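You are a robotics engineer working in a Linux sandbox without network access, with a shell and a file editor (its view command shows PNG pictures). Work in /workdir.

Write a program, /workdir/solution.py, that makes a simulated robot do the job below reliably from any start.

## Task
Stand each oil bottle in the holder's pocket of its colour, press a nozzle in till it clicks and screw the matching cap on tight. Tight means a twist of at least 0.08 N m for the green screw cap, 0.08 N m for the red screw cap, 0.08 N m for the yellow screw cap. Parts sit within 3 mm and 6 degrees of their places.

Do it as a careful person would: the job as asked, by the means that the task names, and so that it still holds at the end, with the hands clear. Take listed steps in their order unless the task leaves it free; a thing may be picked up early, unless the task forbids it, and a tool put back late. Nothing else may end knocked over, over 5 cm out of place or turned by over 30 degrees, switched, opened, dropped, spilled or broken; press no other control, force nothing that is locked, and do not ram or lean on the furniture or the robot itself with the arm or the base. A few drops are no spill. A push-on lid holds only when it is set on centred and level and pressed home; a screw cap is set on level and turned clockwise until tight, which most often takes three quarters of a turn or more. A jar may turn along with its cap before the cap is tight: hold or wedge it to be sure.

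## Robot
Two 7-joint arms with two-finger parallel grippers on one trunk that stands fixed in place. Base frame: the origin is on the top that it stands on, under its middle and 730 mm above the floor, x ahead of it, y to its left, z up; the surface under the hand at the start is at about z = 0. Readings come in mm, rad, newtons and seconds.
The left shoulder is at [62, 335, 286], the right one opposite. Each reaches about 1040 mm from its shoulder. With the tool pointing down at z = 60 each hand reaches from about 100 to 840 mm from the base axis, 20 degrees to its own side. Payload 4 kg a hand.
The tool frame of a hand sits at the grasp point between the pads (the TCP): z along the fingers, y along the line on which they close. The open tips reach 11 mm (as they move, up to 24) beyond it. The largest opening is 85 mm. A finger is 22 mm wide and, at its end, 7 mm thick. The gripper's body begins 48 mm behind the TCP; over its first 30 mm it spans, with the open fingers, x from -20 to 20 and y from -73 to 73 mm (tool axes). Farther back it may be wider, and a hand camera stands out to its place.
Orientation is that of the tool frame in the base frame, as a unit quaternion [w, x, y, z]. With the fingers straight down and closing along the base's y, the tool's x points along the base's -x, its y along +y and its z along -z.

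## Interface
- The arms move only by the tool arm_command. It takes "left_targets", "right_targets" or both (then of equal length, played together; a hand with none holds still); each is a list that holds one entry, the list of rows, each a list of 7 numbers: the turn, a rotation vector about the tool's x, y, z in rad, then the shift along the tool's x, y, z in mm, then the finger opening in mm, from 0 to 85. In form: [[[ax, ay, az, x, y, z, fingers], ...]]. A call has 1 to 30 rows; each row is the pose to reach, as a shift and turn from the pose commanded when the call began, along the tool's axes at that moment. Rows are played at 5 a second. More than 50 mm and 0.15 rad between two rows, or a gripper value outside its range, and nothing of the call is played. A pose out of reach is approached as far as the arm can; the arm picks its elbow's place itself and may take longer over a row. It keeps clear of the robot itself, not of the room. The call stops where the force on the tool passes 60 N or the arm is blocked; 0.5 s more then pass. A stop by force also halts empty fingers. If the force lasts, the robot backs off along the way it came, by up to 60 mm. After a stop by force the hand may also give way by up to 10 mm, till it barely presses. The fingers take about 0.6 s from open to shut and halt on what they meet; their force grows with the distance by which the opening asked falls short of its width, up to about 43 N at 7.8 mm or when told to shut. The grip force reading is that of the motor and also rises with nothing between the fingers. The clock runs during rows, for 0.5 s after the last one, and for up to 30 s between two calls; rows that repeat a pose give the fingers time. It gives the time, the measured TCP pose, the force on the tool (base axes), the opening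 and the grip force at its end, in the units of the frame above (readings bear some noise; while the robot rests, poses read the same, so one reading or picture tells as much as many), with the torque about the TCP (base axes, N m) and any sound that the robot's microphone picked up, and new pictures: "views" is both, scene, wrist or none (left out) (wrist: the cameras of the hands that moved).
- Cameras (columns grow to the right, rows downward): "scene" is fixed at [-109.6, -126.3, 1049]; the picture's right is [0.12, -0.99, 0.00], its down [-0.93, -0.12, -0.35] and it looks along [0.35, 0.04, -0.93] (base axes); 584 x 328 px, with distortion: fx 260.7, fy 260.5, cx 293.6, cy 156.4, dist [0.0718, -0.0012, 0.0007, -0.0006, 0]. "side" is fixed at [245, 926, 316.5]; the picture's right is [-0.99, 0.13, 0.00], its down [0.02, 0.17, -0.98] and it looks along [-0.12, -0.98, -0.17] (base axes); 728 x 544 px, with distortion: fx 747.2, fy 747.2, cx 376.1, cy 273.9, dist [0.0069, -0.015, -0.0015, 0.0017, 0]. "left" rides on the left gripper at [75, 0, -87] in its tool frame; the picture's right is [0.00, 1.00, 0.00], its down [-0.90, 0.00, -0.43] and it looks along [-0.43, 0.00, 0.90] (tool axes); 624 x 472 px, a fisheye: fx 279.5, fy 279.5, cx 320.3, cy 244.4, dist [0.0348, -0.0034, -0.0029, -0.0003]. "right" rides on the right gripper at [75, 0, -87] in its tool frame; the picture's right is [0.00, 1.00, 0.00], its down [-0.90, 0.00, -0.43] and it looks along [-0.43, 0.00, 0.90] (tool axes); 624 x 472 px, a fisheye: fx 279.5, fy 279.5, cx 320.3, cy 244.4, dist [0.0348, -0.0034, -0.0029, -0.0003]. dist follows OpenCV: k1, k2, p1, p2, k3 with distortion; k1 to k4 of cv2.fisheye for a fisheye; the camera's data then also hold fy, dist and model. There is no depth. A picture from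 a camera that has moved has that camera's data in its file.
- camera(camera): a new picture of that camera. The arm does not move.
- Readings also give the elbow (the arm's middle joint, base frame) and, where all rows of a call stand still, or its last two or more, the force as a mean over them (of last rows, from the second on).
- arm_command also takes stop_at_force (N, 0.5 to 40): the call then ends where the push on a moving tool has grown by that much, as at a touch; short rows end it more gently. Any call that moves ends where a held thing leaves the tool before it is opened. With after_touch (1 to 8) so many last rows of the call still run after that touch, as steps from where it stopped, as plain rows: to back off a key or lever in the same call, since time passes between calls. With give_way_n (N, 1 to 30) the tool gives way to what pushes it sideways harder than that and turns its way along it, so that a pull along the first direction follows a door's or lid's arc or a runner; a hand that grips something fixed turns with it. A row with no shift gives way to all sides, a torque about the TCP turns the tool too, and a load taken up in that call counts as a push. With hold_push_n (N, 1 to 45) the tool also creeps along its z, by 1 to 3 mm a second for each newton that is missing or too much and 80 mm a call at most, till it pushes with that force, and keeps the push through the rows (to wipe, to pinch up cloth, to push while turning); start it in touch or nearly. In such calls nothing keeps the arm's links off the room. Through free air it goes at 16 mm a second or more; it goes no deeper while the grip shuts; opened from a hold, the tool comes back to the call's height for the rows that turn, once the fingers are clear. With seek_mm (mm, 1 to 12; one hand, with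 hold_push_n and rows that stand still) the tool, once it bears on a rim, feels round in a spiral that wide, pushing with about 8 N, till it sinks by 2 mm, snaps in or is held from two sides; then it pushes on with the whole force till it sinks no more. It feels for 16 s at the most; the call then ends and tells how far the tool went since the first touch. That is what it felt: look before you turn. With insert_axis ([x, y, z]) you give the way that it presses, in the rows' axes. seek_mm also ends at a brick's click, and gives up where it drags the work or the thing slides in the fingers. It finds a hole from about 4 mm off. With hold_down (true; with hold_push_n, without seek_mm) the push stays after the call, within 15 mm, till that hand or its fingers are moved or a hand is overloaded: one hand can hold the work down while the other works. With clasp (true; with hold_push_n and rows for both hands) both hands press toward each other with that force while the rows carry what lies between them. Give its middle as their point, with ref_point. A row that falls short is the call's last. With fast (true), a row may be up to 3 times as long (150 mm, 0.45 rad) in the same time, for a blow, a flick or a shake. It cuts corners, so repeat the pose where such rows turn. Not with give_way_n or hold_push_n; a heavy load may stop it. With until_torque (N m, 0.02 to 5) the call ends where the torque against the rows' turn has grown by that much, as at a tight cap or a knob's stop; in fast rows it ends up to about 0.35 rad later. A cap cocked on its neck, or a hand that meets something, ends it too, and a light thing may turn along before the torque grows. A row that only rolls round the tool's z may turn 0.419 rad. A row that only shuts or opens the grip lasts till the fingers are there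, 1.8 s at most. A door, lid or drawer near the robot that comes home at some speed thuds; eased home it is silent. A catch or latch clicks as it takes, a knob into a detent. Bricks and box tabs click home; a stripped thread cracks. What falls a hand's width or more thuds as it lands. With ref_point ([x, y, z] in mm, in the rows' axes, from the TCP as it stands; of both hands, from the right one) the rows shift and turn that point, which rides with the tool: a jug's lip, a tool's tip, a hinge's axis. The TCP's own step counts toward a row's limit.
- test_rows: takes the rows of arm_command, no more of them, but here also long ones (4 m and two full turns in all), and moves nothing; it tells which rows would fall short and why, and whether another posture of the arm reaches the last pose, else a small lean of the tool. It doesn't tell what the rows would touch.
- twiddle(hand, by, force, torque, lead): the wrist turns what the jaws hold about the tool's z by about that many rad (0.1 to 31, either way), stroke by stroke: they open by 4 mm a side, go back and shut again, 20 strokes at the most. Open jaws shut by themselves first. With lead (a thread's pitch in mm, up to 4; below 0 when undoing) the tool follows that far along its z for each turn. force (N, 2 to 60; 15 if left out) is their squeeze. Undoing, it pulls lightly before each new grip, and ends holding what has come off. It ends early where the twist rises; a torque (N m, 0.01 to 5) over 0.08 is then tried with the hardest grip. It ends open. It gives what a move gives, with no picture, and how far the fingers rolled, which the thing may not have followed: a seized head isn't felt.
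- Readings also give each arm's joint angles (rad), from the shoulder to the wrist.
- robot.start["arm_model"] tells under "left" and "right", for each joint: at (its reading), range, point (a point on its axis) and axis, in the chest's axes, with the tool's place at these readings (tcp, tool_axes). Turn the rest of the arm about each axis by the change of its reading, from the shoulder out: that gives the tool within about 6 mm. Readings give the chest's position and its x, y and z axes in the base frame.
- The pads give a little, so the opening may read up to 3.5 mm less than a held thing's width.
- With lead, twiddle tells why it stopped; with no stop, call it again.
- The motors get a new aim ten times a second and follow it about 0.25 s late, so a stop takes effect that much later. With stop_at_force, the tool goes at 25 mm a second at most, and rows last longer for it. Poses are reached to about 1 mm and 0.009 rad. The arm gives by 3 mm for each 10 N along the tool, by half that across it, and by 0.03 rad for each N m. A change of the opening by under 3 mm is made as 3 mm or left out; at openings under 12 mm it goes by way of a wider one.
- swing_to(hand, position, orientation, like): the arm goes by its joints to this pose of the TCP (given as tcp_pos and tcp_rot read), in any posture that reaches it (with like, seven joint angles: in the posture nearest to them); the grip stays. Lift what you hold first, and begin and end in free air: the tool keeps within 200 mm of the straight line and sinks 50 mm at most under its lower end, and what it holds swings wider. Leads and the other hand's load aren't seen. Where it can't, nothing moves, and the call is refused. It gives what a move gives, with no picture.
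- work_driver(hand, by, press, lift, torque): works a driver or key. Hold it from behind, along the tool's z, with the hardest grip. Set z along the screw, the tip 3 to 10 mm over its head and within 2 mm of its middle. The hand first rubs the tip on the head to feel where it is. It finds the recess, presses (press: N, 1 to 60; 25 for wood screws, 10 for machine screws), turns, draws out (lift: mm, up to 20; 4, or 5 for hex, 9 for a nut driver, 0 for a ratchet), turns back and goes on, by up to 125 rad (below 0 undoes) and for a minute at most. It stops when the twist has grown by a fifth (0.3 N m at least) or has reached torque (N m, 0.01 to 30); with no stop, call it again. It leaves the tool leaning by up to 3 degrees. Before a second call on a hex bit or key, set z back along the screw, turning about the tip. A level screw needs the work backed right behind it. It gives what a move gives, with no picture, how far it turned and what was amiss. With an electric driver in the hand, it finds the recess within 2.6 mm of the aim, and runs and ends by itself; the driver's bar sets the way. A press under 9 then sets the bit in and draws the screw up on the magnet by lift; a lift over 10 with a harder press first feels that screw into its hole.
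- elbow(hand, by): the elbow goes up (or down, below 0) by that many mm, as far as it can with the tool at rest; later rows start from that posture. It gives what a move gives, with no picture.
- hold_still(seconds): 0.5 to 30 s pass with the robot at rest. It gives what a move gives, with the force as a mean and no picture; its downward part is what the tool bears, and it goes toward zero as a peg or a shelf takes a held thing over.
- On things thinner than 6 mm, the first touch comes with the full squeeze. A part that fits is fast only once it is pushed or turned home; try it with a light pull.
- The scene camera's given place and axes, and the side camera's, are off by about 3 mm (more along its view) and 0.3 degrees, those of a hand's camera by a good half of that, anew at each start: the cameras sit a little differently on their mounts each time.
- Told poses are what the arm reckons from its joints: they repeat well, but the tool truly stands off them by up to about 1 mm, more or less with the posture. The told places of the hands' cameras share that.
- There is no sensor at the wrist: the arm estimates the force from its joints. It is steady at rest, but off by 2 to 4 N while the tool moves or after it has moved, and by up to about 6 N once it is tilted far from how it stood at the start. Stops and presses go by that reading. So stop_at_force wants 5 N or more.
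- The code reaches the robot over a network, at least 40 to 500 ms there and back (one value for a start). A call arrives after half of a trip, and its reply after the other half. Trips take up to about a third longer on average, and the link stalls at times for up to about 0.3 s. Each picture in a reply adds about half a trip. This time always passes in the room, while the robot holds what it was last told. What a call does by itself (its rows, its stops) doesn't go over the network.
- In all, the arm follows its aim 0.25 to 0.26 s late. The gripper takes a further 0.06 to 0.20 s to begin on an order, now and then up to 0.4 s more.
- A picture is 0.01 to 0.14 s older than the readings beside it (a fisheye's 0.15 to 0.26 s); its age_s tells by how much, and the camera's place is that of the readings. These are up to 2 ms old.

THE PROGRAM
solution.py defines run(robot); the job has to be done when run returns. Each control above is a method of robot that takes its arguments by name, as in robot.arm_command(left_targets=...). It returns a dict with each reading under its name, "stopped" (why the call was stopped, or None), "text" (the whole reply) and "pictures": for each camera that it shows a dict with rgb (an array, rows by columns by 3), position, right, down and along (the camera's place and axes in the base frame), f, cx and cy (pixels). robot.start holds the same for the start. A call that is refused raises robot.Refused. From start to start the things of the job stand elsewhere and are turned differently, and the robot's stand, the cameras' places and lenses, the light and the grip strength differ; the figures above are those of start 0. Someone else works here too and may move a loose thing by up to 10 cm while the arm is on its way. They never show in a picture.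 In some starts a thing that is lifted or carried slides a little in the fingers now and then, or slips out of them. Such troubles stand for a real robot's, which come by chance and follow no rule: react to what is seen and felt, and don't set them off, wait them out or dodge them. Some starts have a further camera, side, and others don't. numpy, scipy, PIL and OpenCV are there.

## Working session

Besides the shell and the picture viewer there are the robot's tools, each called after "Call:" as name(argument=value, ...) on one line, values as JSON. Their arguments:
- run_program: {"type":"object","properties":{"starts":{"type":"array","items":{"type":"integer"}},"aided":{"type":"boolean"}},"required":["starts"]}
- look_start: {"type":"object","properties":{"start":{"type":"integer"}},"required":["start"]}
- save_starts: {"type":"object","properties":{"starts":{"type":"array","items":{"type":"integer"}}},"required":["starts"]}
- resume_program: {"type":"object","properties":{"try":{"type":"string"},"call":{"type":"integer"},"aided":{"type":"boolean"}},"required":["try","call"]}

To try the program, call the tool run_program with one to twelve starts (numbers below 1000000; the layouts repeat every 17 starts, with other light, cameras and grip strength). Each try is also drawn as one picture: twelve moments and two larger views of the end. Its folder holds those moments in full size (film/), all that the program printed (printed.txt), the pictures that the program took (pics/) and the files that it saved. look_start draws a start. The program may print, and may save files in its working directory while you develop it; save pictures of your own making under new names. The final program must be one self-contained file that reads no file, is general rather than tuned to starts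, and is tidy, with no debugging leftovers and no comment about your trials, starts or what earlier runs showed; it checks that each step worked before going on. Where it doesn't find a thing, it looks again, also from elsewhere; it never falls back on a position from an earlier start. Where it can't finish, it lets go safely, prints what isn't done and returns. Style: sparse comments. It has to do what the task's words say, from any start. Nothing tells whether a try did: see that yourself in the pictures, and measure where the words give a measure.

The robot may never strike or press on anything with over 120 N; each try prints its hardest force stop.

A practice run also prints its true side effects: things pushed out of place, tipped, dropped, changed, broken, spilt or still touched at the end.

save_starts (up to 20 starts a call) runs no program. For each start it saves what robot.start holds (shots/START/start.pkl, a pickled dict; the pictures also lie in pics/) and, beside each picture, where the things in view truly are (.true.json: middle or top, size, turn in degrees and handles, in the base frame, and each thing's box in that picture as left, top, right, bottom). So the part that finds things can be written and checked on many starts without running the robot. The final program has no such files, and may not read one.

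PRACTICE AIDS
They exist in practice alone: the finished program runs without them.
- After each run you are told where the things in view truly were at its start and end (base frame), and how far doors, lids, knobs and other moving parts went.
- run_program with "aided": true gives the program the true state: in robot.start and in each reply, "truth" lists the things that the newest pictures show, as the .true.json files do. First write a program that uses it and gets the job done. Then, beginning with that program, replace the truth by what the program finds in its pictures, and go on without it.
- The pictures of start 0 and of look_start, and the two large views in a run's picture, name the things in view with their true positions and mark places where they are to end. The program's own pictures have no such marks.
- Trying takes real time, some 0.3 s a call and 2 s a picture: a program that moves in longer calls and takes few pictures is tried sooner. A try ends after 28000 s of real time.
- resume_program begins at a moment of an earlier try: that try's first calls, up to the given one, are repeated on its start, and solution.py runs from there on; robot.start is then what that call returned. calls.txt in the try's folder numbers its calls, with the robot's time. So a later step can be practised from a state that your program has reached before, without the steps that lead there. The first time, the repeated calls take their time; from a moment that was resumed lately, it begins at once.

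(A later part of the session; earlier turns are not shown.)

View /workdir/v/a.png

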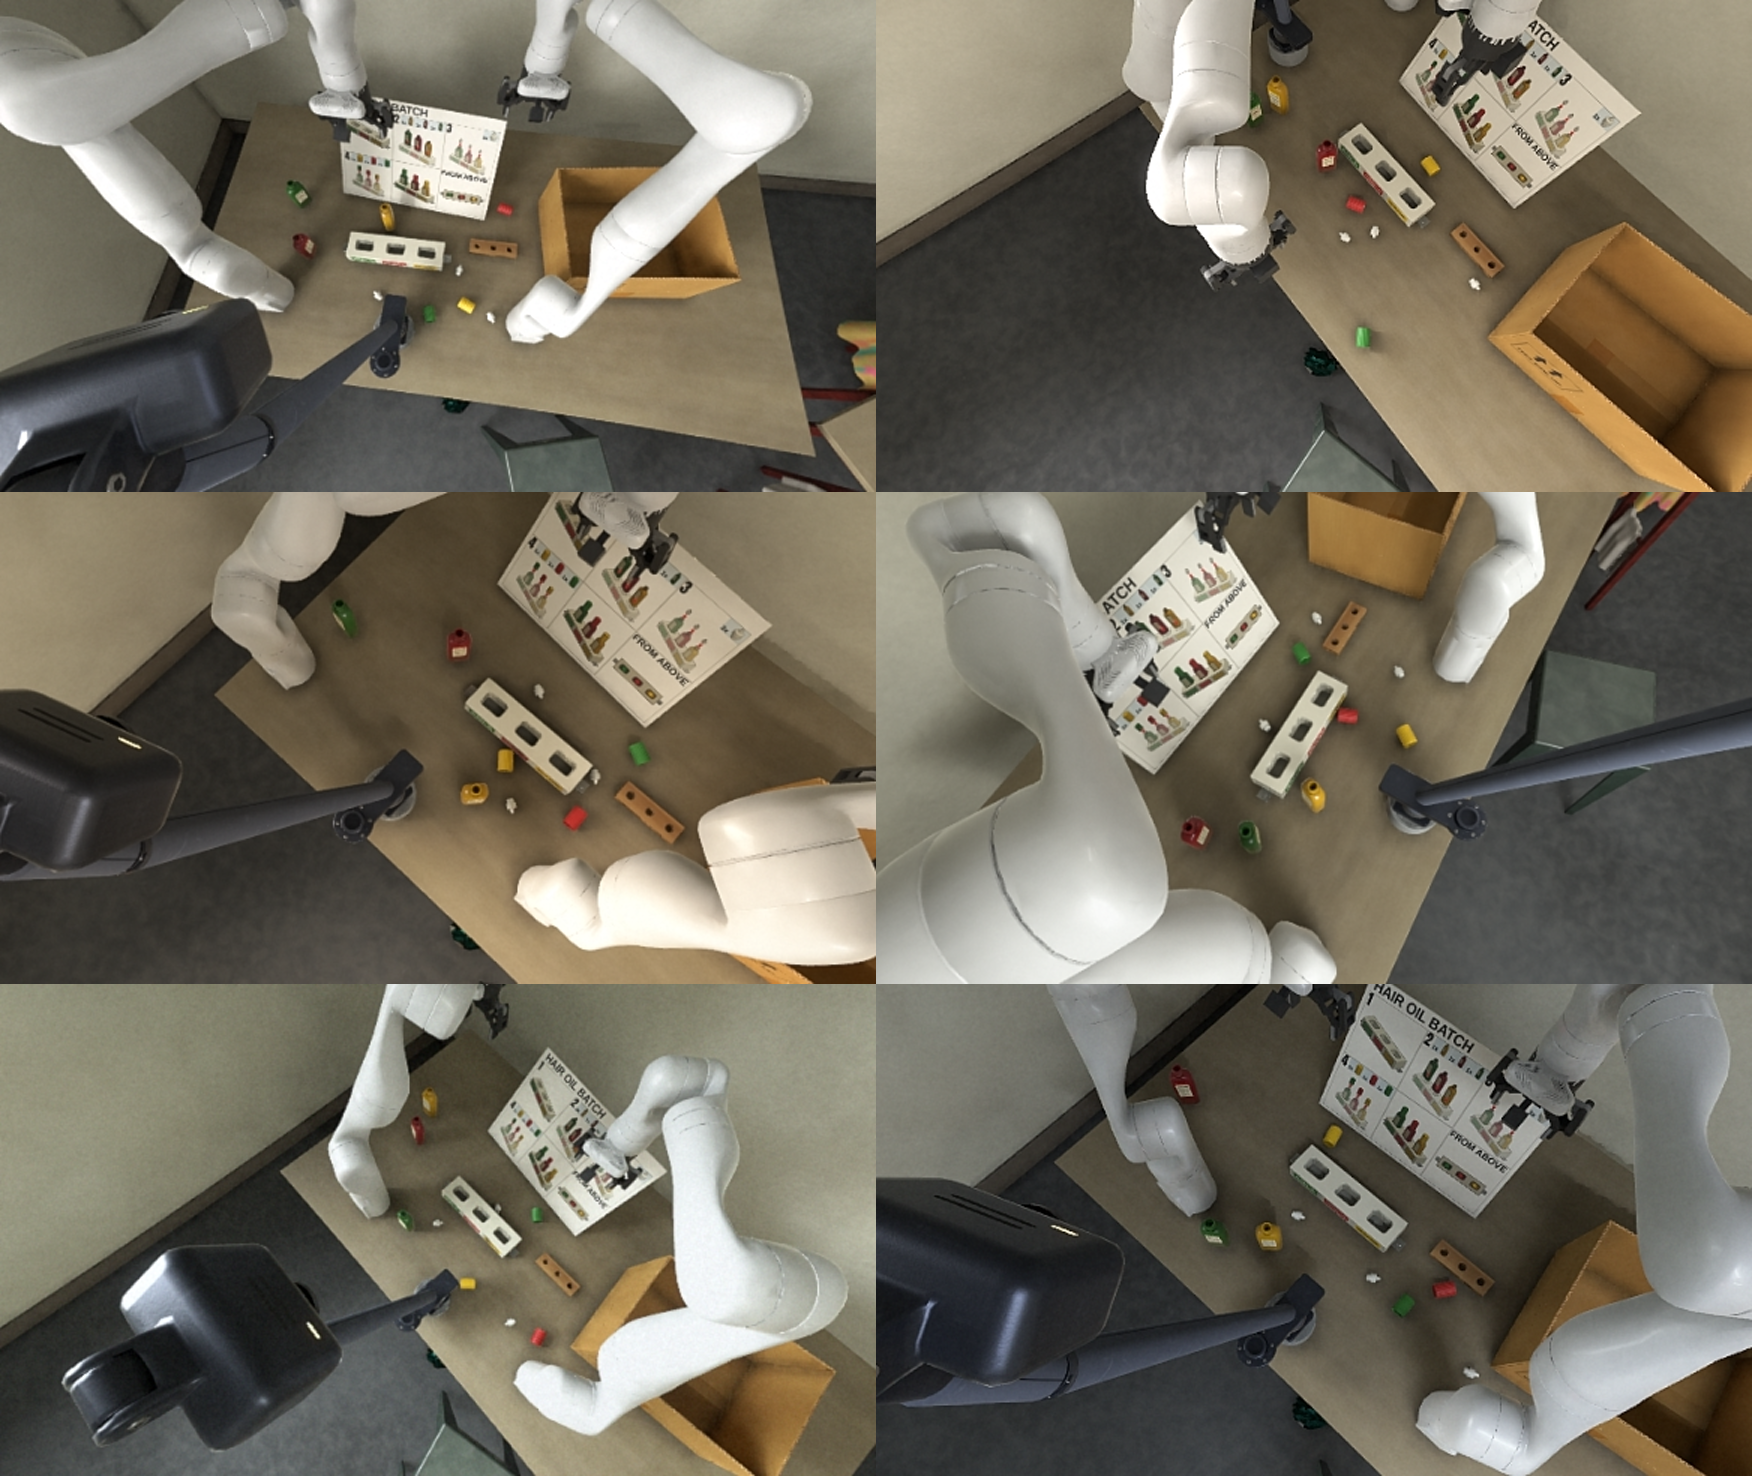

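View /workdir/v/b.png

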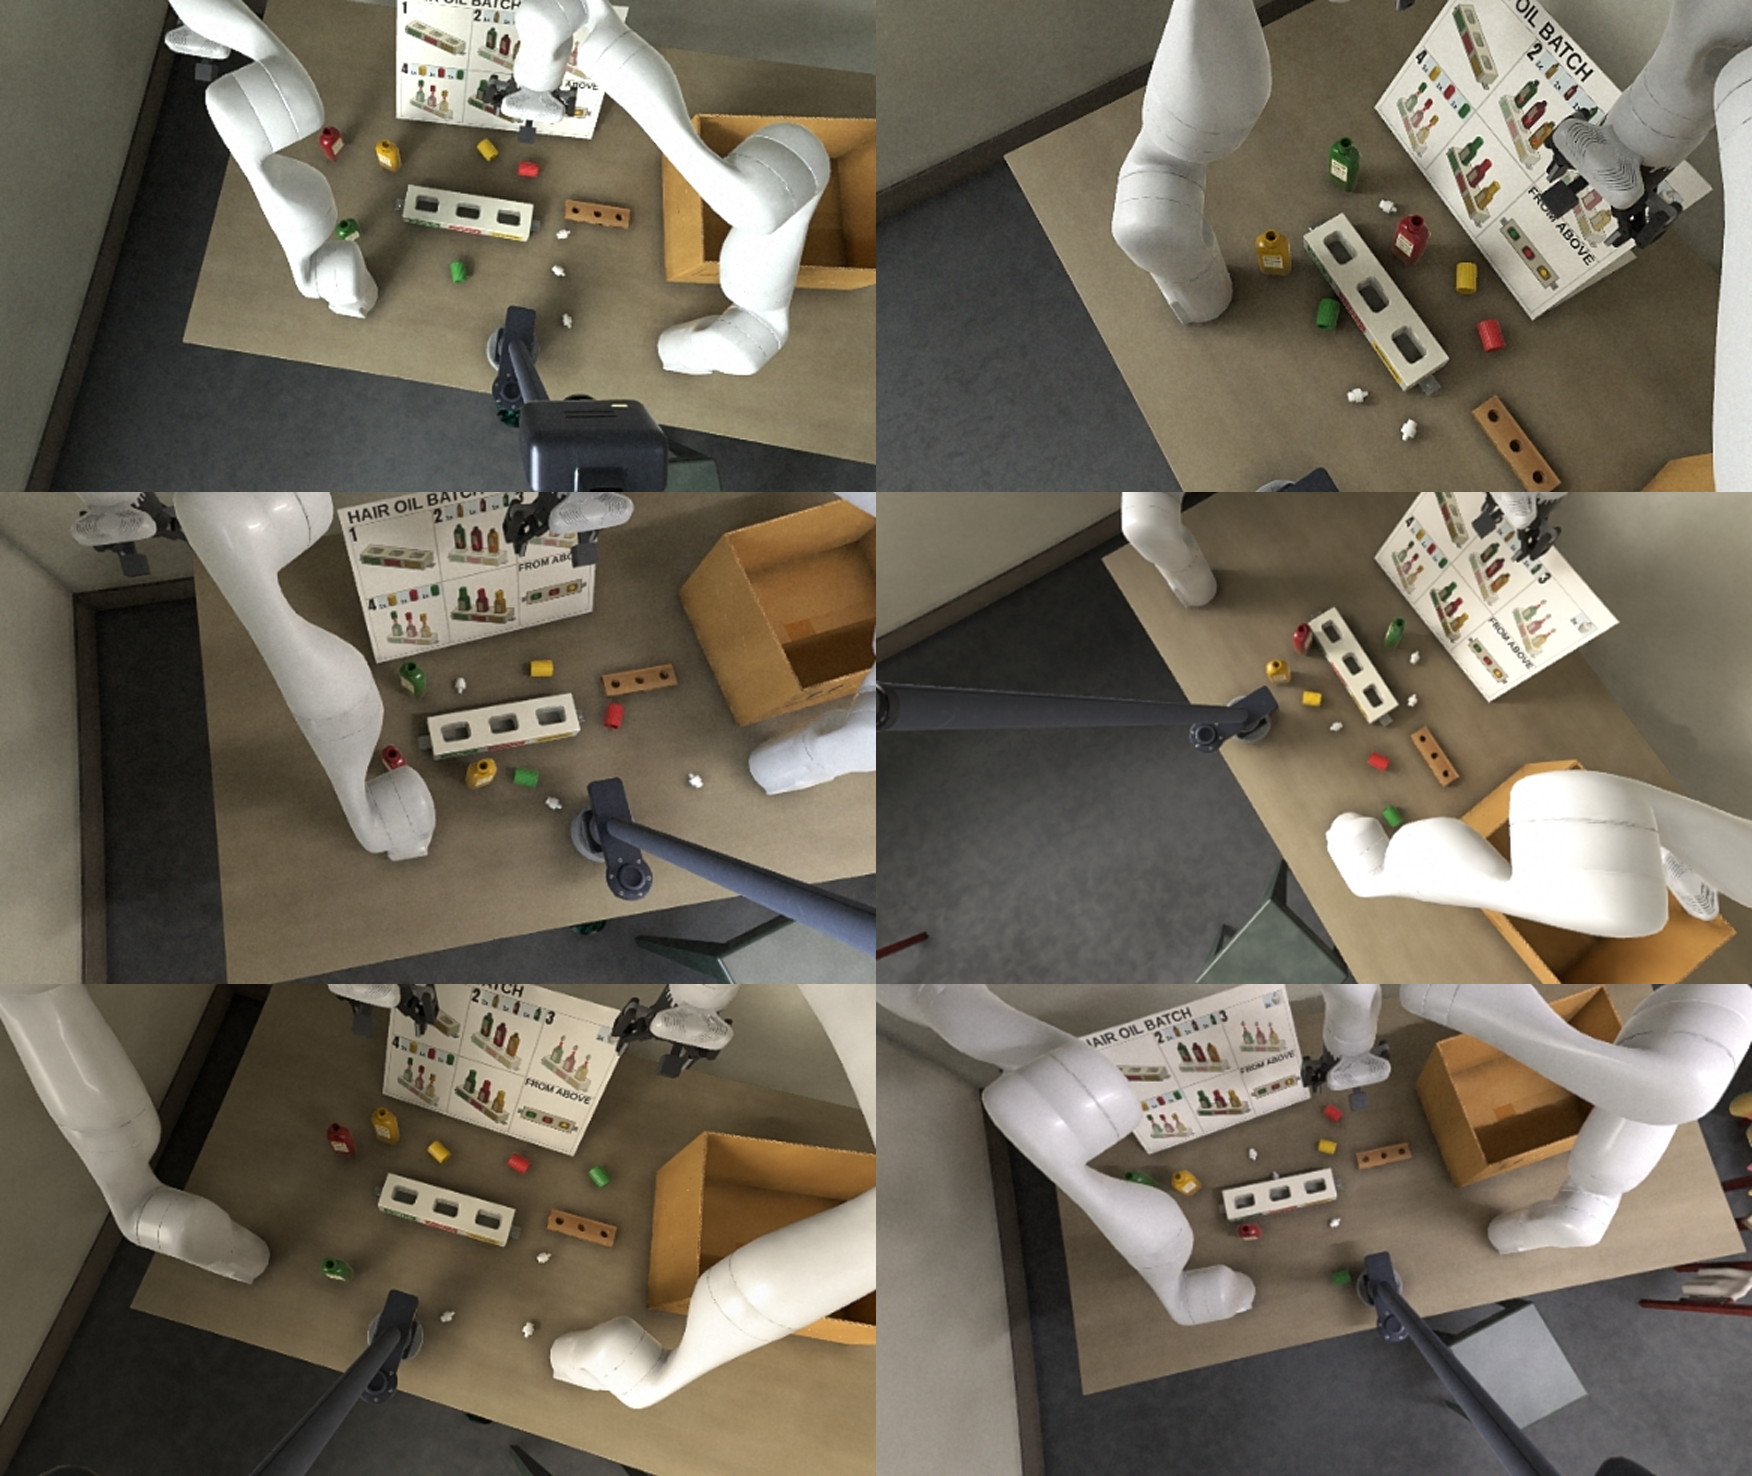

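View /workdir/v/c.png

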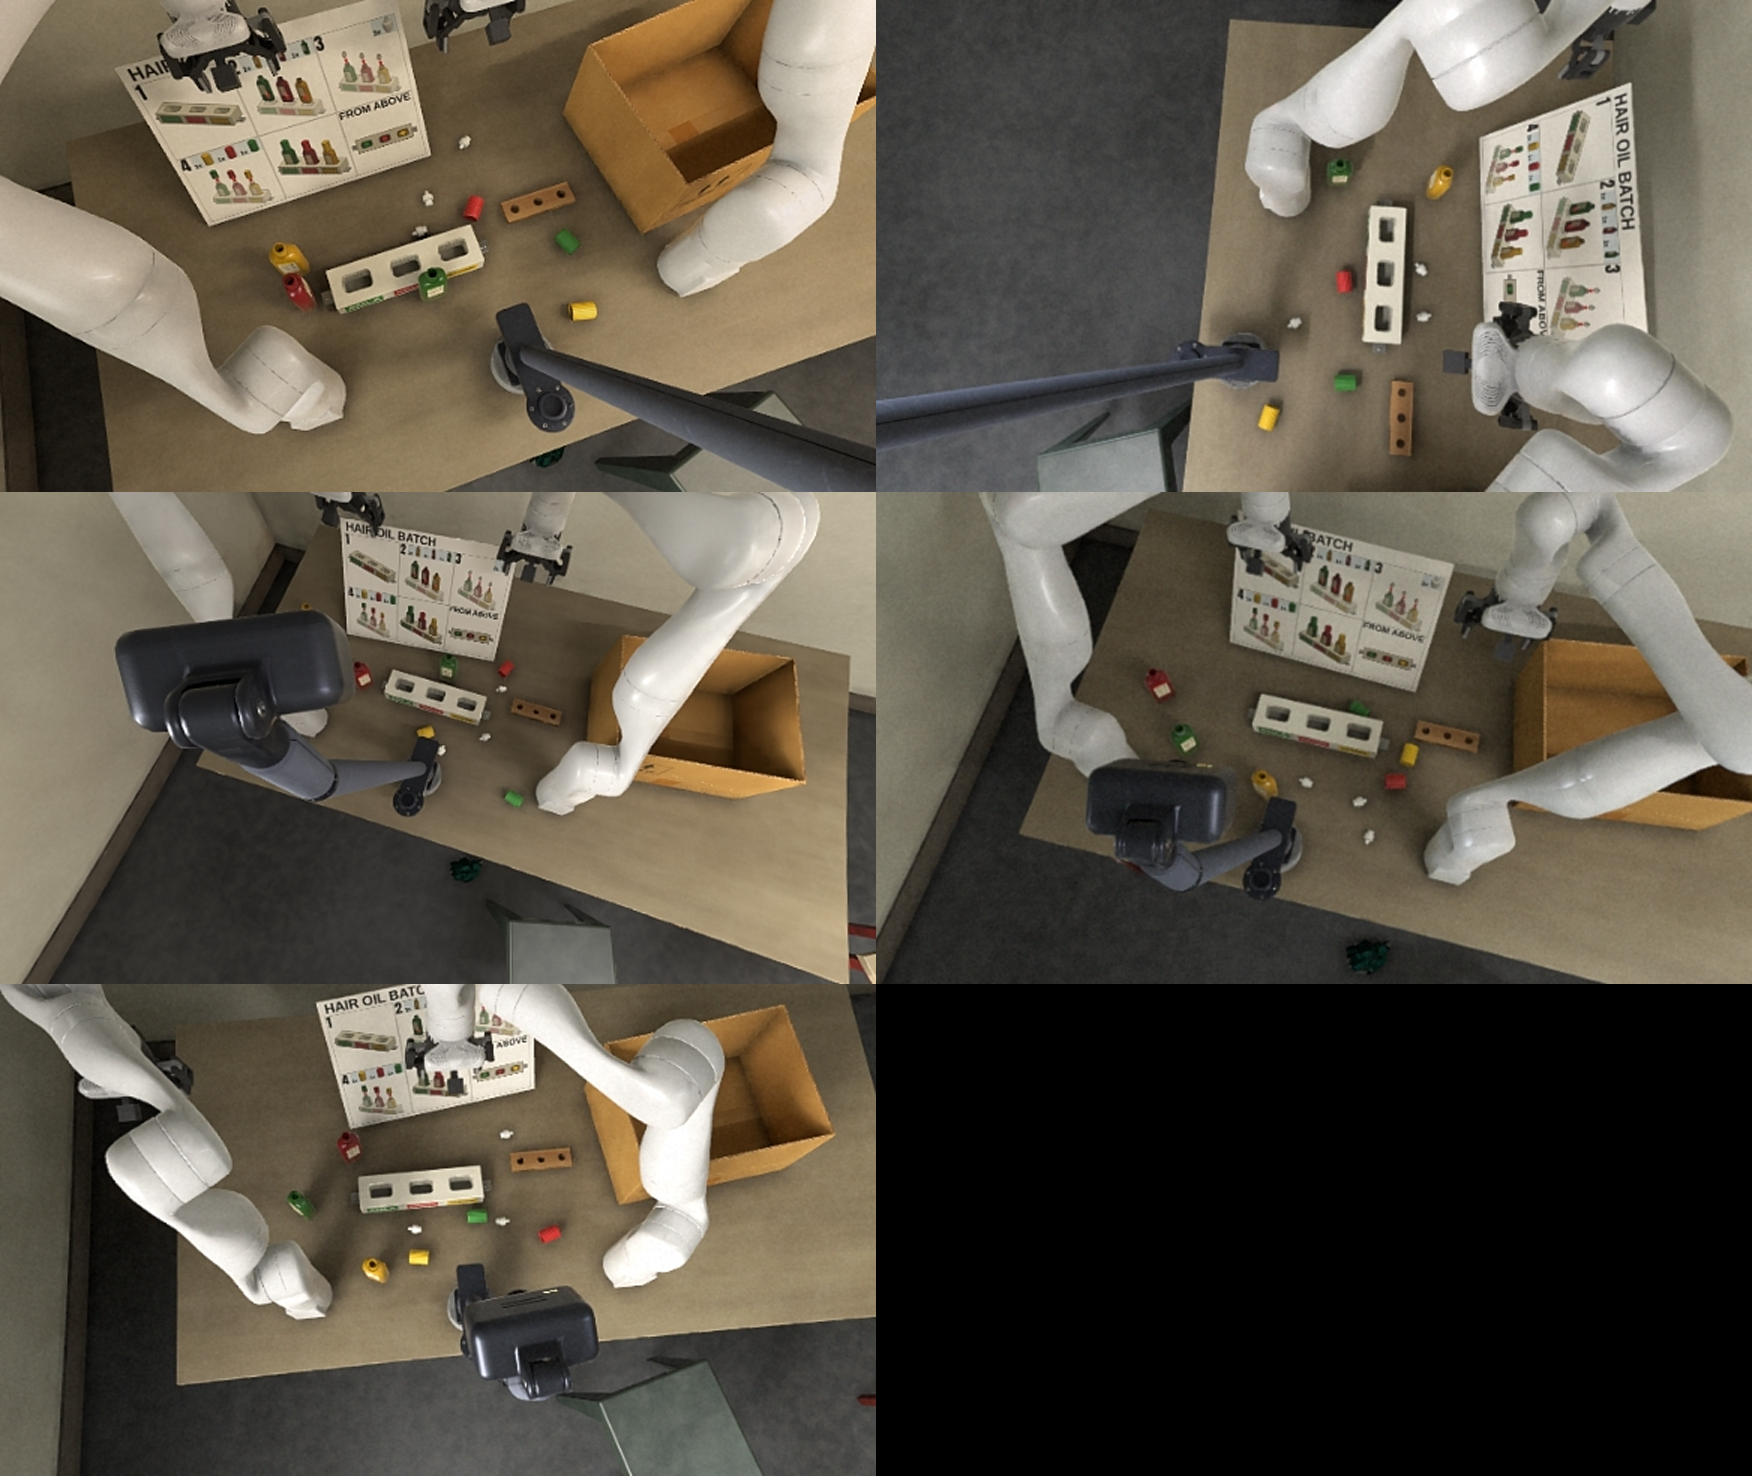

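```bash
cd /workdir; cat > /tmp/m.py <<'E'
import cv2,numpy as np
ims=[cv2.imread(f'shots/{s}/pics/000_side.png') for s in (6,7,8,12)]
cv2.imwrite('v/a.png',np.vstack([np.hstack(ims[:2]),np.hstack(ims[2:])]))
E
python3 /tmp/m.py
```

```text
(no output)
```

View /workdir/v/a.png

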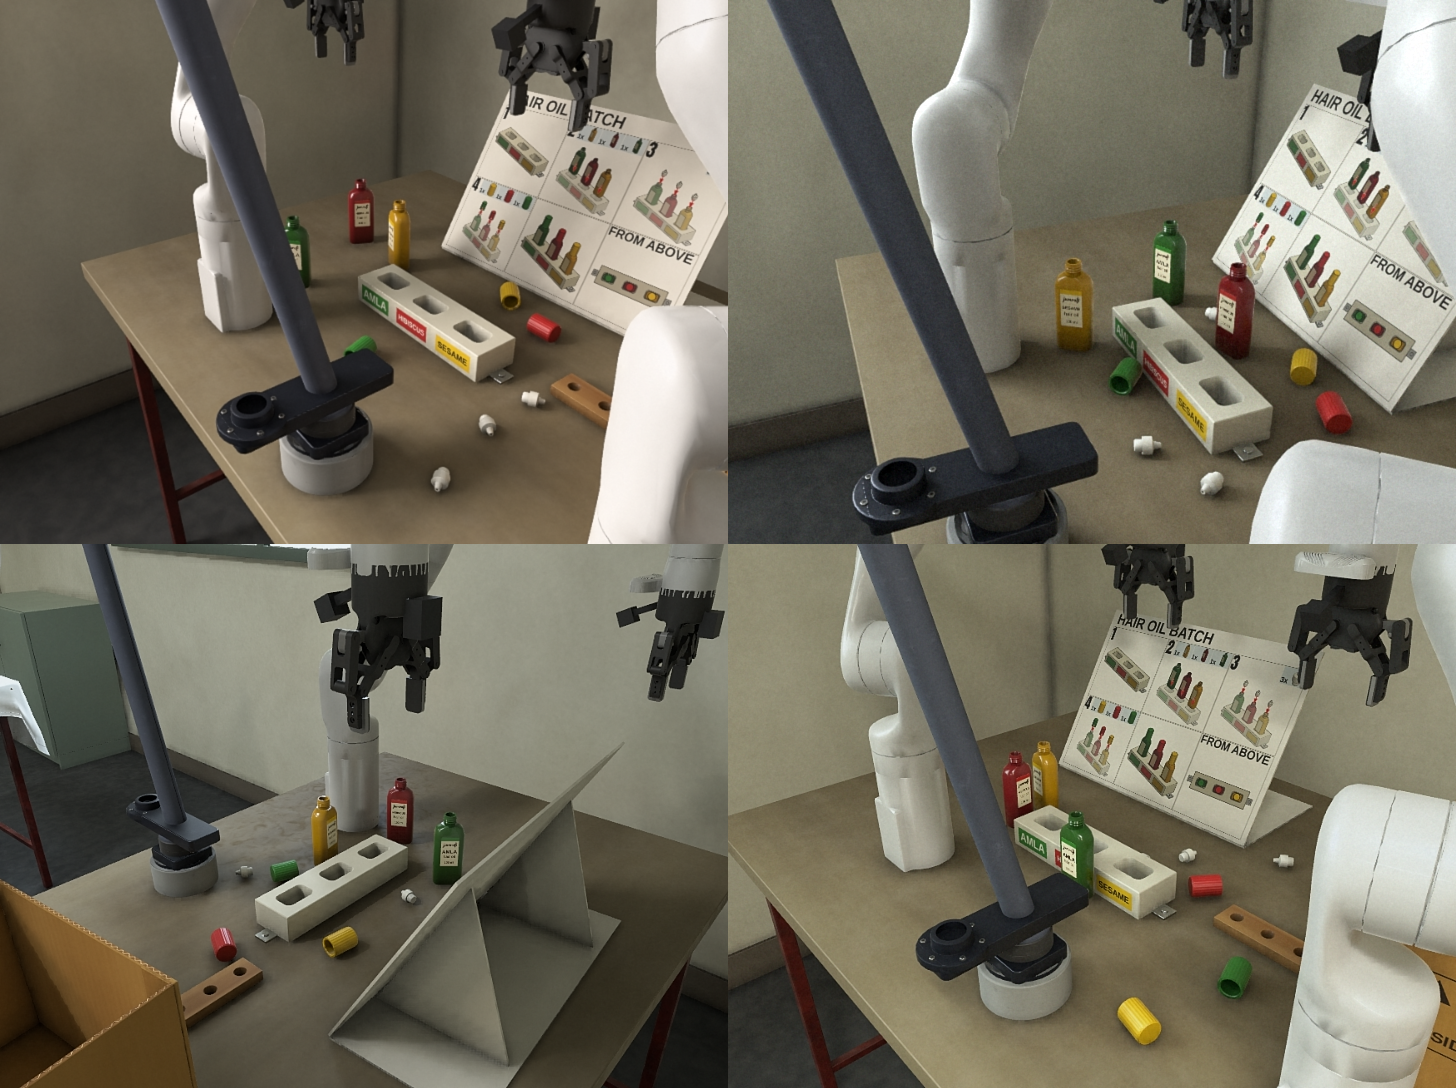

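Call:
look_start(start=7)

```text
t: 0.0
left_tcp_pos: [435.6, 451.5, 306.0]
left_tcp_rot: [0.001, 0.0, 1.0, 0.001]
left_force: [0.0, 0.0, 0.0]
left_torque: [0.0, 0.0, 0.0]
left_gripper_width: 85.2
left_gripper_force: 0.1
left_joint angles: [0.581, 0.382, 1.265, 1.644, -0.37, 1.389, -2.409]
left_elbow: [200.9, 248.9, 674.0]
right_tcp_pos: [451.9, 86.3, 280.3]
right_tcp_rot: [0.0, 0.0, 1.0, 0.0]
right_force: [0.0, 0.0, 0.0]
right_torque: [0.0, 0.0, 0.0]
right_gripper_width: 85.2
right_gripper_force: 0.0
right_joint angles: [0.808, 0.661, -0.01, 0.998, 0.007, 1.482, 2.325]
right_elbow: [242.0, -147.1, 618.1]
chest position: [-0.0, -0.1, 285.8]
chest axes: [[1.0, 0.0, 0.0], [0.0, 1.0, 0.0], [0.0, 0.0, 1.0]]
pictures: runs/002_start7/pics/000_scene.png, runs/002_start7/pics/000_right.png, runs/002_start7/pics/000_left.png, runs/002_start7/pics/000_side.png
```

```bash
cd /workdir; cat > solution.py <<'E'
import numpy as np, pickle
from scipy.spatial.transform import Rotation as Rot

def q2R(q): return Rot.from_quat([q[1],q[2],q[3],q[0]]).as_matrix()
def R2q(R):
    q=Rot.from_matrix(R).as_quat(); return [float(q[3]),float(q[0]),float(q[1]),float(q[2])]
def down(yaw,tilt=0):
    return Rot.from_euler('z',yaw,degrees=True).as_matrix()@np.diag([-1.,1,-1])@Rot.from_euler('y',tilt,degrees=True).as_matrix()
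def run(robot):
    st={'r':robot.start}
    print(robot.start.keys()); print(dir(robot))
    log=[]
    def rows(h,p,R,w):
        r=st['r']; p0=np.array(r[h+'_tcp_pos']); R0=q2R(r[h+'_tcp_rot'])
        d=R0.T@(np.array(p)-p0); a=Rot.from_matrix(R0.T@R).as_rotvec()
        n=int(max(np.linalg.norm(d)/35,np.linalg.norm(a)/0.12))+1
        return [[*(a*k/n),*(d*k/n),w] for k in range(1,n+1)]
    def go(h,p,R,w=85,views=None,**k):
        rw=[[float(x) for x in r] for r in rows(h,p,R,w)]
        rw+= [rw[-1]]*2
        kw={h+'_targets':[rw]}
        if views: kw['views']=views
        r=robot.arm_command(**kw,**k); st['r']=r
        print('go',h,p,'->',r[h+'_tcp_pos'],r[h+'_tcp_rot'],r['stopped'],r['t'])
        log.append(r)
        return r
    r=go('right',[350,86,300],down(0),views='wrist'); print(r['text']); print(r.keys())
    t=robot.test_rows(right_targets=[[[float(x) for x in q] for q in rows('right',[39,80,30],down(0),85)]]); print(t)
    t=robot.test_rows(right_targets=[[[float(x) for x in rows('right',[250,-80,30],down(0),85)[-1]]]]); print(t)
    t=robot.test_rows(right_targets=[[[float(x) for x in rows('right',[100,-280,30],down(0),85)[-1]]]]); print(t)
    go('right',[350,100,160],down(0),views='wrist')
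    go('right',[230,20,160],down(0),views='wrist')
    go('right',[215,20,45],down(0),views='wrist')
    go('right',[200,20,45],down(-65),views='wrist')
    go('right',[200,6,45],down(-65),w=30,views='wrist')
    go('right',[200,6,45],down(-65),w=0,views='wrist')
    go('right',[200,6,100],down(0),views='wrist')
    go('right',[305,-85,60],down(0),views='wrist')
    go('right',[305,-85,200],down(0),views='wrist')
    go('right',[290,150,200],down(0),views='wrist')
    go('right',[275,70,100],down(0),views='wrist')
    go('right',[275,70,200],down(0))
    go('right',[349,216,160],down(0),views='wrist')
    go('right',[349,216,260],down(0))
    go('right',[250,100,300],down(0,-30),views='wrist')
    go('right',[250,100,300],down(0,30),views='both')
    pickle.dump(log,open('log.pkl','wb'))
E
```

```text
(no output)
```

Call:
run_program(starts=[7], aided=true)

```text
start 7: the program ran to its end; ended at 38 s after 20 calls; force stops 0; side effects: none; picture: runs/003_start7/film.png
truly, at the start (base frame, mm): amla oil bottle middle [337.0, 370.0, 59.0], turned 113.0 degrees; hibiscus oil bottle middle [349.0, 216.0, 59.0], turned 103.0 degrees; sesame oil bottle middle [173.0, 304.0, 59.0], turned 143.0 degrees; white nozzle middle [369.0, 291.0, 9.0], turned 29.0 degrees; green screw cap middle [195.0, 197.0, 14.0], turned -135.0 degrees; white nozzle middle [168.0, 81.0, 9.0], turned 69.0 degrees; red screw cap middle [371.0, 47.0, 14.0], turned 69.0 degrees; white nozzle middle [198.0, 6.0, 9.0], turned 26.0 degrees; yellow screw cap middle [395.0, 133.0, 14.0], turned 50.0 degrees; leaflet middle [543.0, 240.0, 133.0], turned -92.0 degrees; nozzle stand middle [305.0, -85.0, 7.0], turned -90.0 degrees
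truly, at the end (base frame, mm): amla oil bottle middle [337.0, 370.0, 59.0], turned 113.0 degrees; hibiscus oil bottle middle [349.0, 216.0, 59.0], turned 103.0 degrees; sesame oil bottle middle [173.0, 304.0, 59.0], turned 143.0 degrees; white nozzle middle [369.0, 291.0, 9.0], turned 29.0 degrees; green screw cap middle [195.0, 197.0, 14.0], turned -135.0 degrees; white nozzle middle [168.0, 81.0, 9.0], turned 69.0 degrees; red screw cap middle [371.0, 47.0, 14.0], turned 69.0 degrees; white nozzle middle [190.0, 17.0, 9.0], turned 110.0 degrees; yellow screw cap middle [395.0, 133.0, 14.0], turned 50.0 degrees; leaflet middle [543.0, 240.0, 133.0], turned -92.0 degrees; nozzle stand middle [305.0, -85.0, 7.0], turned -90.0 degrees
.0, 118.0]}, {'name': 'white nozzle', 'centre': [369.0, 291.0, 9.0], 'size': [18.0, 18.0, 27.0], 'yaw': 29.0, 'tilt': 90, 'foot_top_z': [-2.0, 19.0]}, {'name': 'green screw cap', 'centre': [195.0, 197.0, 14.0], 'size': [28.0, 28.0, 39.0], 'yaw': -135.0, 'tilt': 90, 'foot_top_z': [0.0, 28.0]}, {'name': 'white nozzle', 'centre': [168.0, 81.0, 9.0], 'size': [18.0, 18.0, 27.0], 'yaw': 69.0, 'tilt': 90, 'foot_top_z': [-2.0, 19.0]}, {'name': 'red screw cap', 'centre': [371.0, 47.0, 14.0], 'size': [28.0, 28.0, 39.0], 'yaw': 69.0, 'tilt': 90, 'foot_top_z': [0.0, 28.0]}, {'name': 'white nozzle', 'centre': [198.0, 6.0, 9.0], 'size': [18.0, 18.0, 27.0], 'yaw': 26.0, 'tilt': 90, 'foot_top_z': [0.0, 18.0]}, {'name': 'yellow screw cap', 'centre': [395.0, 133.0, 14.0], 'size': [28.0, 28.0, 39.0], 'yaw': 50.0, 'tilt': 90, 'foot_top_z': [0.0, 28.0]}, {'name': 'leaflet', 'centre': [543.0, 240.0, 133.0], 'size': [420.0, 193.0, 265.0], 'yaw': -92.0, 'tilt': 0, 'foot_top_z': [0.0, 265.0]}, {'name': 'nozzle stand', 'centre': [305.0, -85.0, 7.0], 'size': [130.0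, 40.0, 14.0], 'yaw': -90.0, 'tilt': 0, 'foot_top_z': [0.0, 14.0]}], 'pictures': {}}
go right [350, 100, 160] -> [349.6, 99.9, 159.9] [0.0, 0.0, 1.0, 0.0] None 4.4
go right [230, 20, 160] -> [230.3, 20.5, 160.4] [0.0, 0.0, 1.0, 0.0] None 6.6
go right [215, 20, 45] -> [216.2, 24.4, 49.8] [0.004, 0.0, 1.0, 0.012] None 8.6
go right [200, 20, 45] -> [200.3, 25.6, 48.5] [0.003, 0.533, 0.846, 0.007] None 11.8
go right [200, 6, 45] -> [198.7, -5.1, 37.6] [-0.001, 0.542, 0.84, -0.019] None 13.1
go right [200, 6, 45] -> [199.4, 6.8, 45.0] [-0.001, 0.538, 0.843, -0.001] None 14.6
go right [200, 6, 100] -> [200.3, 6.5, 99.6] [0.003, -0.002, 1.0, 0.001] None 17.7
go right [305, -85, 60] -> [304.4, -86.2, 60.4] [-0.001, -0.002, 1.0, -0.002] None 19.9
go right [305, -85, 200] -> [304.7, -84.5, 200.6] [-0.001, 0.003, 1.0, -0.002] None 21.9
go right [290, 150, 200] -> [289.8, 149.6, 200.9] [0.001, -0.001, 1.0, 0.0] None 24.5
go right [275, 70, 100] -> [275.0, 70.8, 99.6] [0.001, -0.001, 1.0, 0.001] None 26.5
go right [275, 70, 200] -> [275.4, 69.8, 200.0] [0.001, -0.001, 1.0, 0.001] None 28.3
go right [349, 216, 160] -> [349.3, 215.0, 159.2] [0.0, 0.003, 1.0, -0.001] None 30.4
go right [349, 216, 260] -> [349.7, 216.7, 260.2] [0.0, -0.001, 1.0, 0.002] None 32.2
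go right [250, 100, 300] -> [250.5, 100.2, 301.1] [0.259, -0.002, 0.966, 0.001] None 34.3
go right [250, 100, 300] -> [249.6, 99.4, 299.3] [-0.261, 0.004, 0.965, -0.002] None 37.3
```

```bash
cd /workdir; ls runs/003_start7 runs/003_start7/pics runs/003_start7/film; cut -c1-700 runs/003_start7/printed.txt | head -40; cat runs/003_start7/calls.txt | cut -c1-200
```

```text
runs/003_start7:
calls.txt
film
film.png
log.pkl
pics
printed.txt
solution.py

runs/003_start7/film:
00_0s.png
01_7s.png
02_7s.png
03_12s.png
04_18s.png
05_18s.png
06_24s.png
07_24s.png
08_30s.png
09_37s.png
10_37s.png
11_38s.png

runs/003_start7/pics:
000_left.json
000_left.png
000_right.json
000_right.png
000_scene.json
000_scene.png
000_side.json
000_side.png
001_right.json
001_right.png
005_right.json
005_right.png
006_right.json
006_right.png
008_right.json
008_right.png
009_right.json
009_right.png
011_right.json
011_right.png
012_right.json
012_right.png
013_right.json
013_right.png
015_right.json
015_right.png
016_right.json
016_right.png
017_right.json
017_right.png
019_right.json
019_right.png
021_right.json
021_right.png
024_right.json
024_right.png
025_right.json
025_right.png
025_scene.json
025_scene.png
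dict_keys(['stopped', 'text', 't', 'left_tcp_pos', 'left_tcp_rot', 'left_force', 'left_torque', 'left_gripper_width', 'left_gripper_force', 'left_joint angles', 'left_elbow', 'right_tcp_pos', 'right_tcp_rot', 'right_force', 'right_torque', 'right_gripper_width', 'right_gripper_force', 'right_joint angles', 'right_elbow', 'chest position', 'chest axes', 'truth', 'pictures', 'arm_model'])
['Refused', '__class__', '__copy__', '__deepcopy__', '__delattr__', '__dict__', '__dir__', '__doc__', '__eq__', '__firstlineno__', '__format__', '__ge__', '__getattr__', '__getattribute__', '__getstate__', '__gt__', '__hash__', '__init__', '__init_subclass__', '__le__', '__lt__', '__module__', '__ne__', '__new__', '__reduce__', '__reduce_ex__', '__repr__', '__setattr__', '__sizeof__', '__static_attributes__', '__str__', '__subclasshook__', '__weakref__', '_answer', '_n', 'start']
go right [350, 86, 300] -> [349.8, 85.6, 299.8] [0.0, 0.0, 1.0, 0.0] None 1.6
t: 1.6
left_tcp_pos: [435.6, 451.5, 305.9]
left_tcp_rot: [0.001, 0.0, 1.0, 0.001]
left_force: [0.0, 0.0, 0.1]
left_mean force: [0.02, 0.02, 0.0]
left_torque: [-0.02, 0.02, -0.01]
left_gripper_width: 85.2
left_gripper_force: 0.1
left_joint angles: [0.581, 0.382, 1.265, 1.644, -0.37, 1.389, -2.409]
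left_elbow: [200.9, 248.9, 674.0]
right_tcp_pos: [349.8, 85.6, 299.8]
right_tcp_rot: [0.0, 0.0, 1.0, 0.0]
right_force: [1.4, -1.4, -0.1]
right_mean force: [1.02, -1.39, -0.09]
right_torque: [0.23, 0.36, 0.09]
right_gripper_width: 85.2
right_gripper_force: 0.0
right_joint angles: [0.929, 0.487, -0.052, 1.241, 0.024, 1.415, 2.162]
right_elbow: [182.2, -176.0, 658.1]
right joints allow a turn about the tool's z of: [5.934, -1.047]
chest position: [-0.0, -0.1, 285.8]
chest axes: [[1.0, 0.0, 0.0], [0.0, 1.0, 0.0], [0.0, 0.0, 1.0]]
dict_keys(['stopped', 'text', 't', 'left_tcp_pos', 'left_tcp_rot', 'left_force', 'left_mean force', 'left_torque', 'left_gripper_width', 'left_gripper_force', 'left_joint angles', 'left_elbow', 'right_tcp_pos', 'right_tcp_rot', 'right_force', 'right_mean force', 'right_torque', 'right_gripper_width', 'right_gripper_force', 'right_joint angles', 'right_elbow', "right joints allow a turn about the tool's z of", 'chest position', 'chest axes', 'truth', 'pictures'])
{'stopped': None, 'text': "right hand would fall short: row 12 (row 12: the arm would meet the robot's body; short by 23.0 mm and 0.0 rad; no clear posture reaches the last pose from here)", 'right hand would fall short': "row 12 (row 12: the arm would meet the robot's body; short by 23.0 mm and 0.0 rad; no clear posture reaches the last pose from here)", 'truth': [{'name': 'amla oil bottle', 'centre': [337.0, 370.0, 59.0], 'size': [46.0, 28.0, 118.0], 'yaw': 113.0, 'tilt': 0, 'foot_top_z': [0.0, 118.0]}, {'name': 'hibiscus oil bottle', 'centre': [349.0, 216.0, 59.0], 'size': [46.0, 28.0, 118.0], 'yaw': 103.0, 'tilt': 0, 'foot_top_z': [0.0, 118.0]}, {'name': 'sesame oil bottle', 'centre': [1
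{'stopped': None, 'text': 'every row is in reach', 'every row is in reach': '', 'truth': [{'name': 'amla oil bottle', 'centre': [337.0, 370.0, 59.0], 'size': [46.0, 28.0, 118.0], 'yaw': 113.0, 'tilt': 0, 'foot_top_z': [0.0, 118.0]}, {'name': 'hibiscus oil bottle', 'centre': [349.0, 216.0, 59.0], 'size': [46.0, 28.0, 118.0], 'yaw': 103.0, 'tilt': 0, 'foot_top_z': [0.0, 118.0]}, {'name': 'sesame oil bottle', 'centre': [173.0, 304.0, 59.0], 'size': [46.0, 28.0, 118.0], 'yaw': 143.0, 'tilt': 0, 'foot_top_z': [0.0, 118.0]}, {'name': 'white nozzle', 'centre': [369.0, 291.0, 9.0], 'size': [18.0, 18.0, 27.0], 'yaw': 29.0, 'tilt': 90, 'foot_top_z': [-2.0, 19.0]}, {'name': 'green screw cap', 'centre':
{'stopped': None, 'text': 'right hand would fall short: row 1 (row 1: joint 4 at its end (1 is at the shoulder); short by 158.0 mm and 0.0 rad; no clear posture reaches the last pose from here)', 'right hand would fall short': 'row 1 (row 1: joint 4 at its end (1 is at the shoulder); short by 158.0 mm and 0.0 rad; no clear posture reaches the last pose from here)', 'truth': [{'name': 'amla oil bottle', 'centre': [337.0, 370.0, 59.0], 'size': [46.0, 28.0, 118.0], 'yaw': 113.0, 'tilt': 0, 'foot_top_z': [0.0, 118.0]}, {'name': 'hibiscus oil bottle', 'centre': [349.0, 216.0, 59.0], 'size': [46.0, 28.0, 118.0], 'yaw': 103.0, 'tilt': 0, 'foot_top_z': [0.0, 118.0]}, {'name': 'sesame oil bottle', 'c
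go right [350, 100, 160] -> [349.6, 99.9, 159.9] [0.0, 0.0, 1.0, 0.0] None 4.4
go right [230, 20, 160] -> [230.3, 20.5, 160.4] [0.0, 0.0, 1.0, 0.0] None 6.6
go right [215, 20, 45] -> [216.2, 24.4, 49.8] [0.004, 0.0, 1.0, 0.012] None 8.6
go right [200, 20, 45] -> [200.3, 25.6, 48.5] [0.003, 0.533, 0.846, 0.007] None 11.8
go right [200, 6, 45] -> [198.7, -5.1, 37.6] [-0.001, 0.542, 0.84, -0.019] None 13.1
go right [200, 6, 45] -> [199.4, 6.8, 45.0] [-0.001, 0.538, 0.843, -0.001] None 14.6
go right [200, 6, 100] -> [200.3, 6.5, 99.6] [0.003, -0.002, 1.0, 0.001] None 17.7
go right [305, -85, 60] -> [304.4, -86.2, 60.4] [-0.001, -0.002, 1.0, -0.002] None 19.9
go right [305, -85, 200] -> [304.7, -84.5, 200.6] [-0.001, 0.003, 1.0, -0.002] None 21.9
go right [290, 150, 200] -> [289.8, 149.6, 200.9] [0.001, -0.001, 1.0, 0.0] None 24.5
go right [275, 70, 100] -> [275.0, 70.8, 99.6] [0.001, -0.001, 1.0, 0.001] None 26.5
1 1.6 s arm_command
2 2.0 s test_rows
3 2.2 s test_rows
4 2.3 s test_rows
5 4.4 s arm_command
6 6.6 s arm_command
7 8.6 s arm_command
8 11.8 s arm_command
9 13.1 s arm_command
10 14.6 s arm_command
11 17.7 s arm_command
12 19.9 s arm_command
13 21.9 s arm_command
14 24.5 s arm_command
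15 26.5 s arm_command
16 28.3 s arm_command
17 30.4 s arm_command
18 32.2 s arm_command
19 34.3 s arm_command
20 37.3 s arm_command
```

View /workdir/runs/003_start7/film.png

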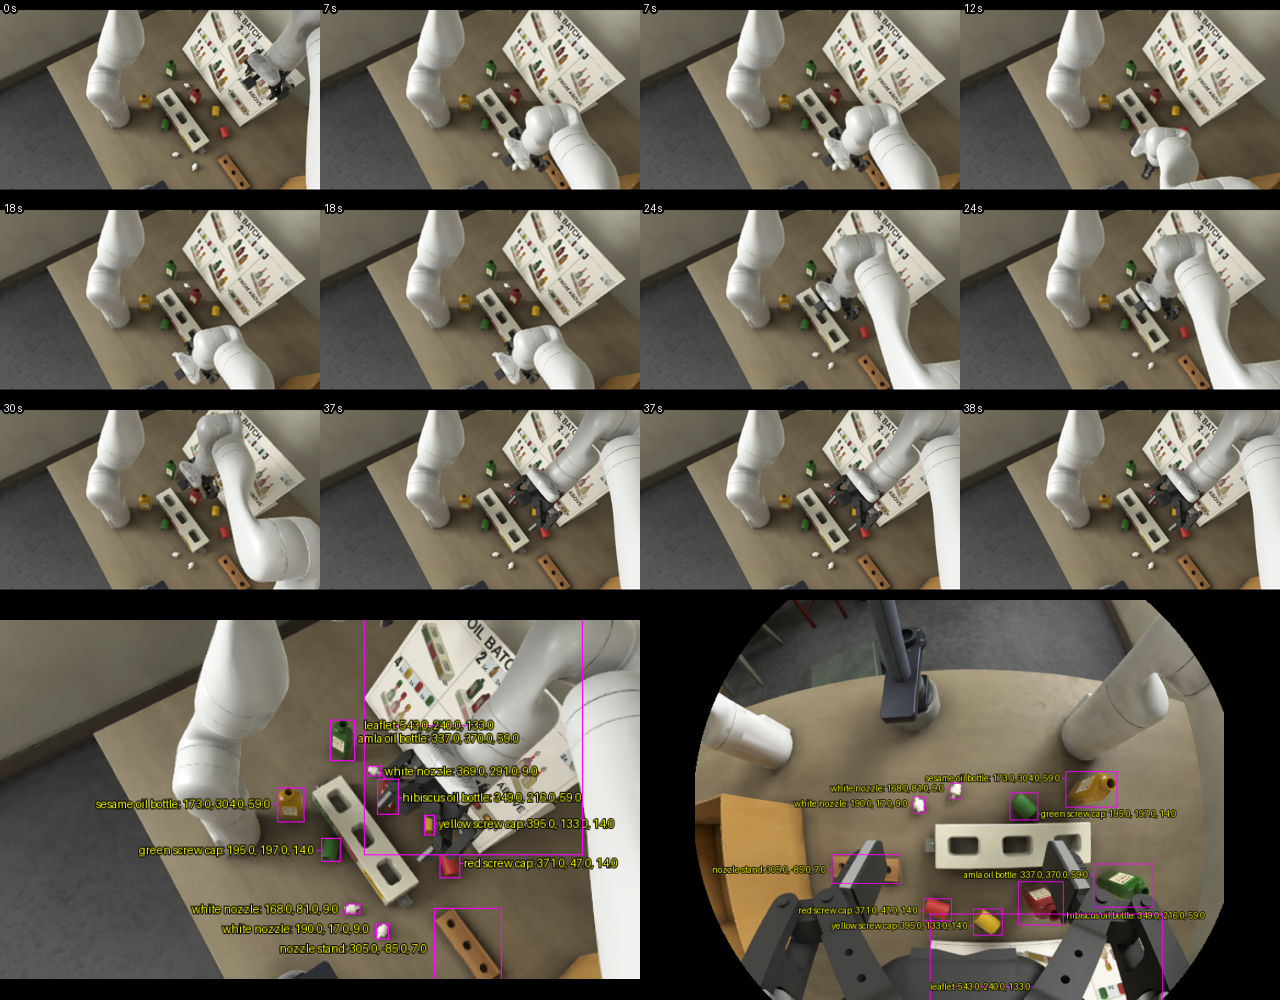

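```bash
cd /workdir; cat > mont.py <<'E'
import cv2,numpy as np,sys
# usage: mont.py out cols scale files[:x0,y0,x1,y1]...
out,cols,sc=sys.argv[1],int(sys.argv[2]),float(sys.argv[3])
ims=[]
for f in sys.argv[4:]:
    c=None
    if ':' in f: f,c=f.split(':'); c=[int(x) for x in c.split(',')]
    im=cv2.imread(f)
    if c: im=im[c[1]:c[3],c[0]:c[2]]
    ims.append(cv2.resize(im,None,fx=sc,fy=sc,interpolation=cv2.INTER_CUBIC if sc>=1 else cv2.INTER_AREA))
H=max(i.shape[0] for i in ims);W=max(i.shape[1] for i in ims)
ims=[np.pad(i,((0,H-i.shape[0]),(0,W-i.shape[1]),(0,0))) for i in ims]
while len(ims)%cols: ims.append(ims[0]*0)
cv2.imwrite(out,np.vstack([np.hstack(ims[i:i+cols]) for i in range(0,len(ims),cols)]))
E
P=runs/003_start7/pics; python3 mont.py v/a.png 3 1 $P/005_right.png $P/008_right.png $P/011_right.png $P/012_right.png $P/013_right.png $P/016_right.png $P/017_right.png $P/019_right.png $P/021_right.png
```

```text
(no output)
```

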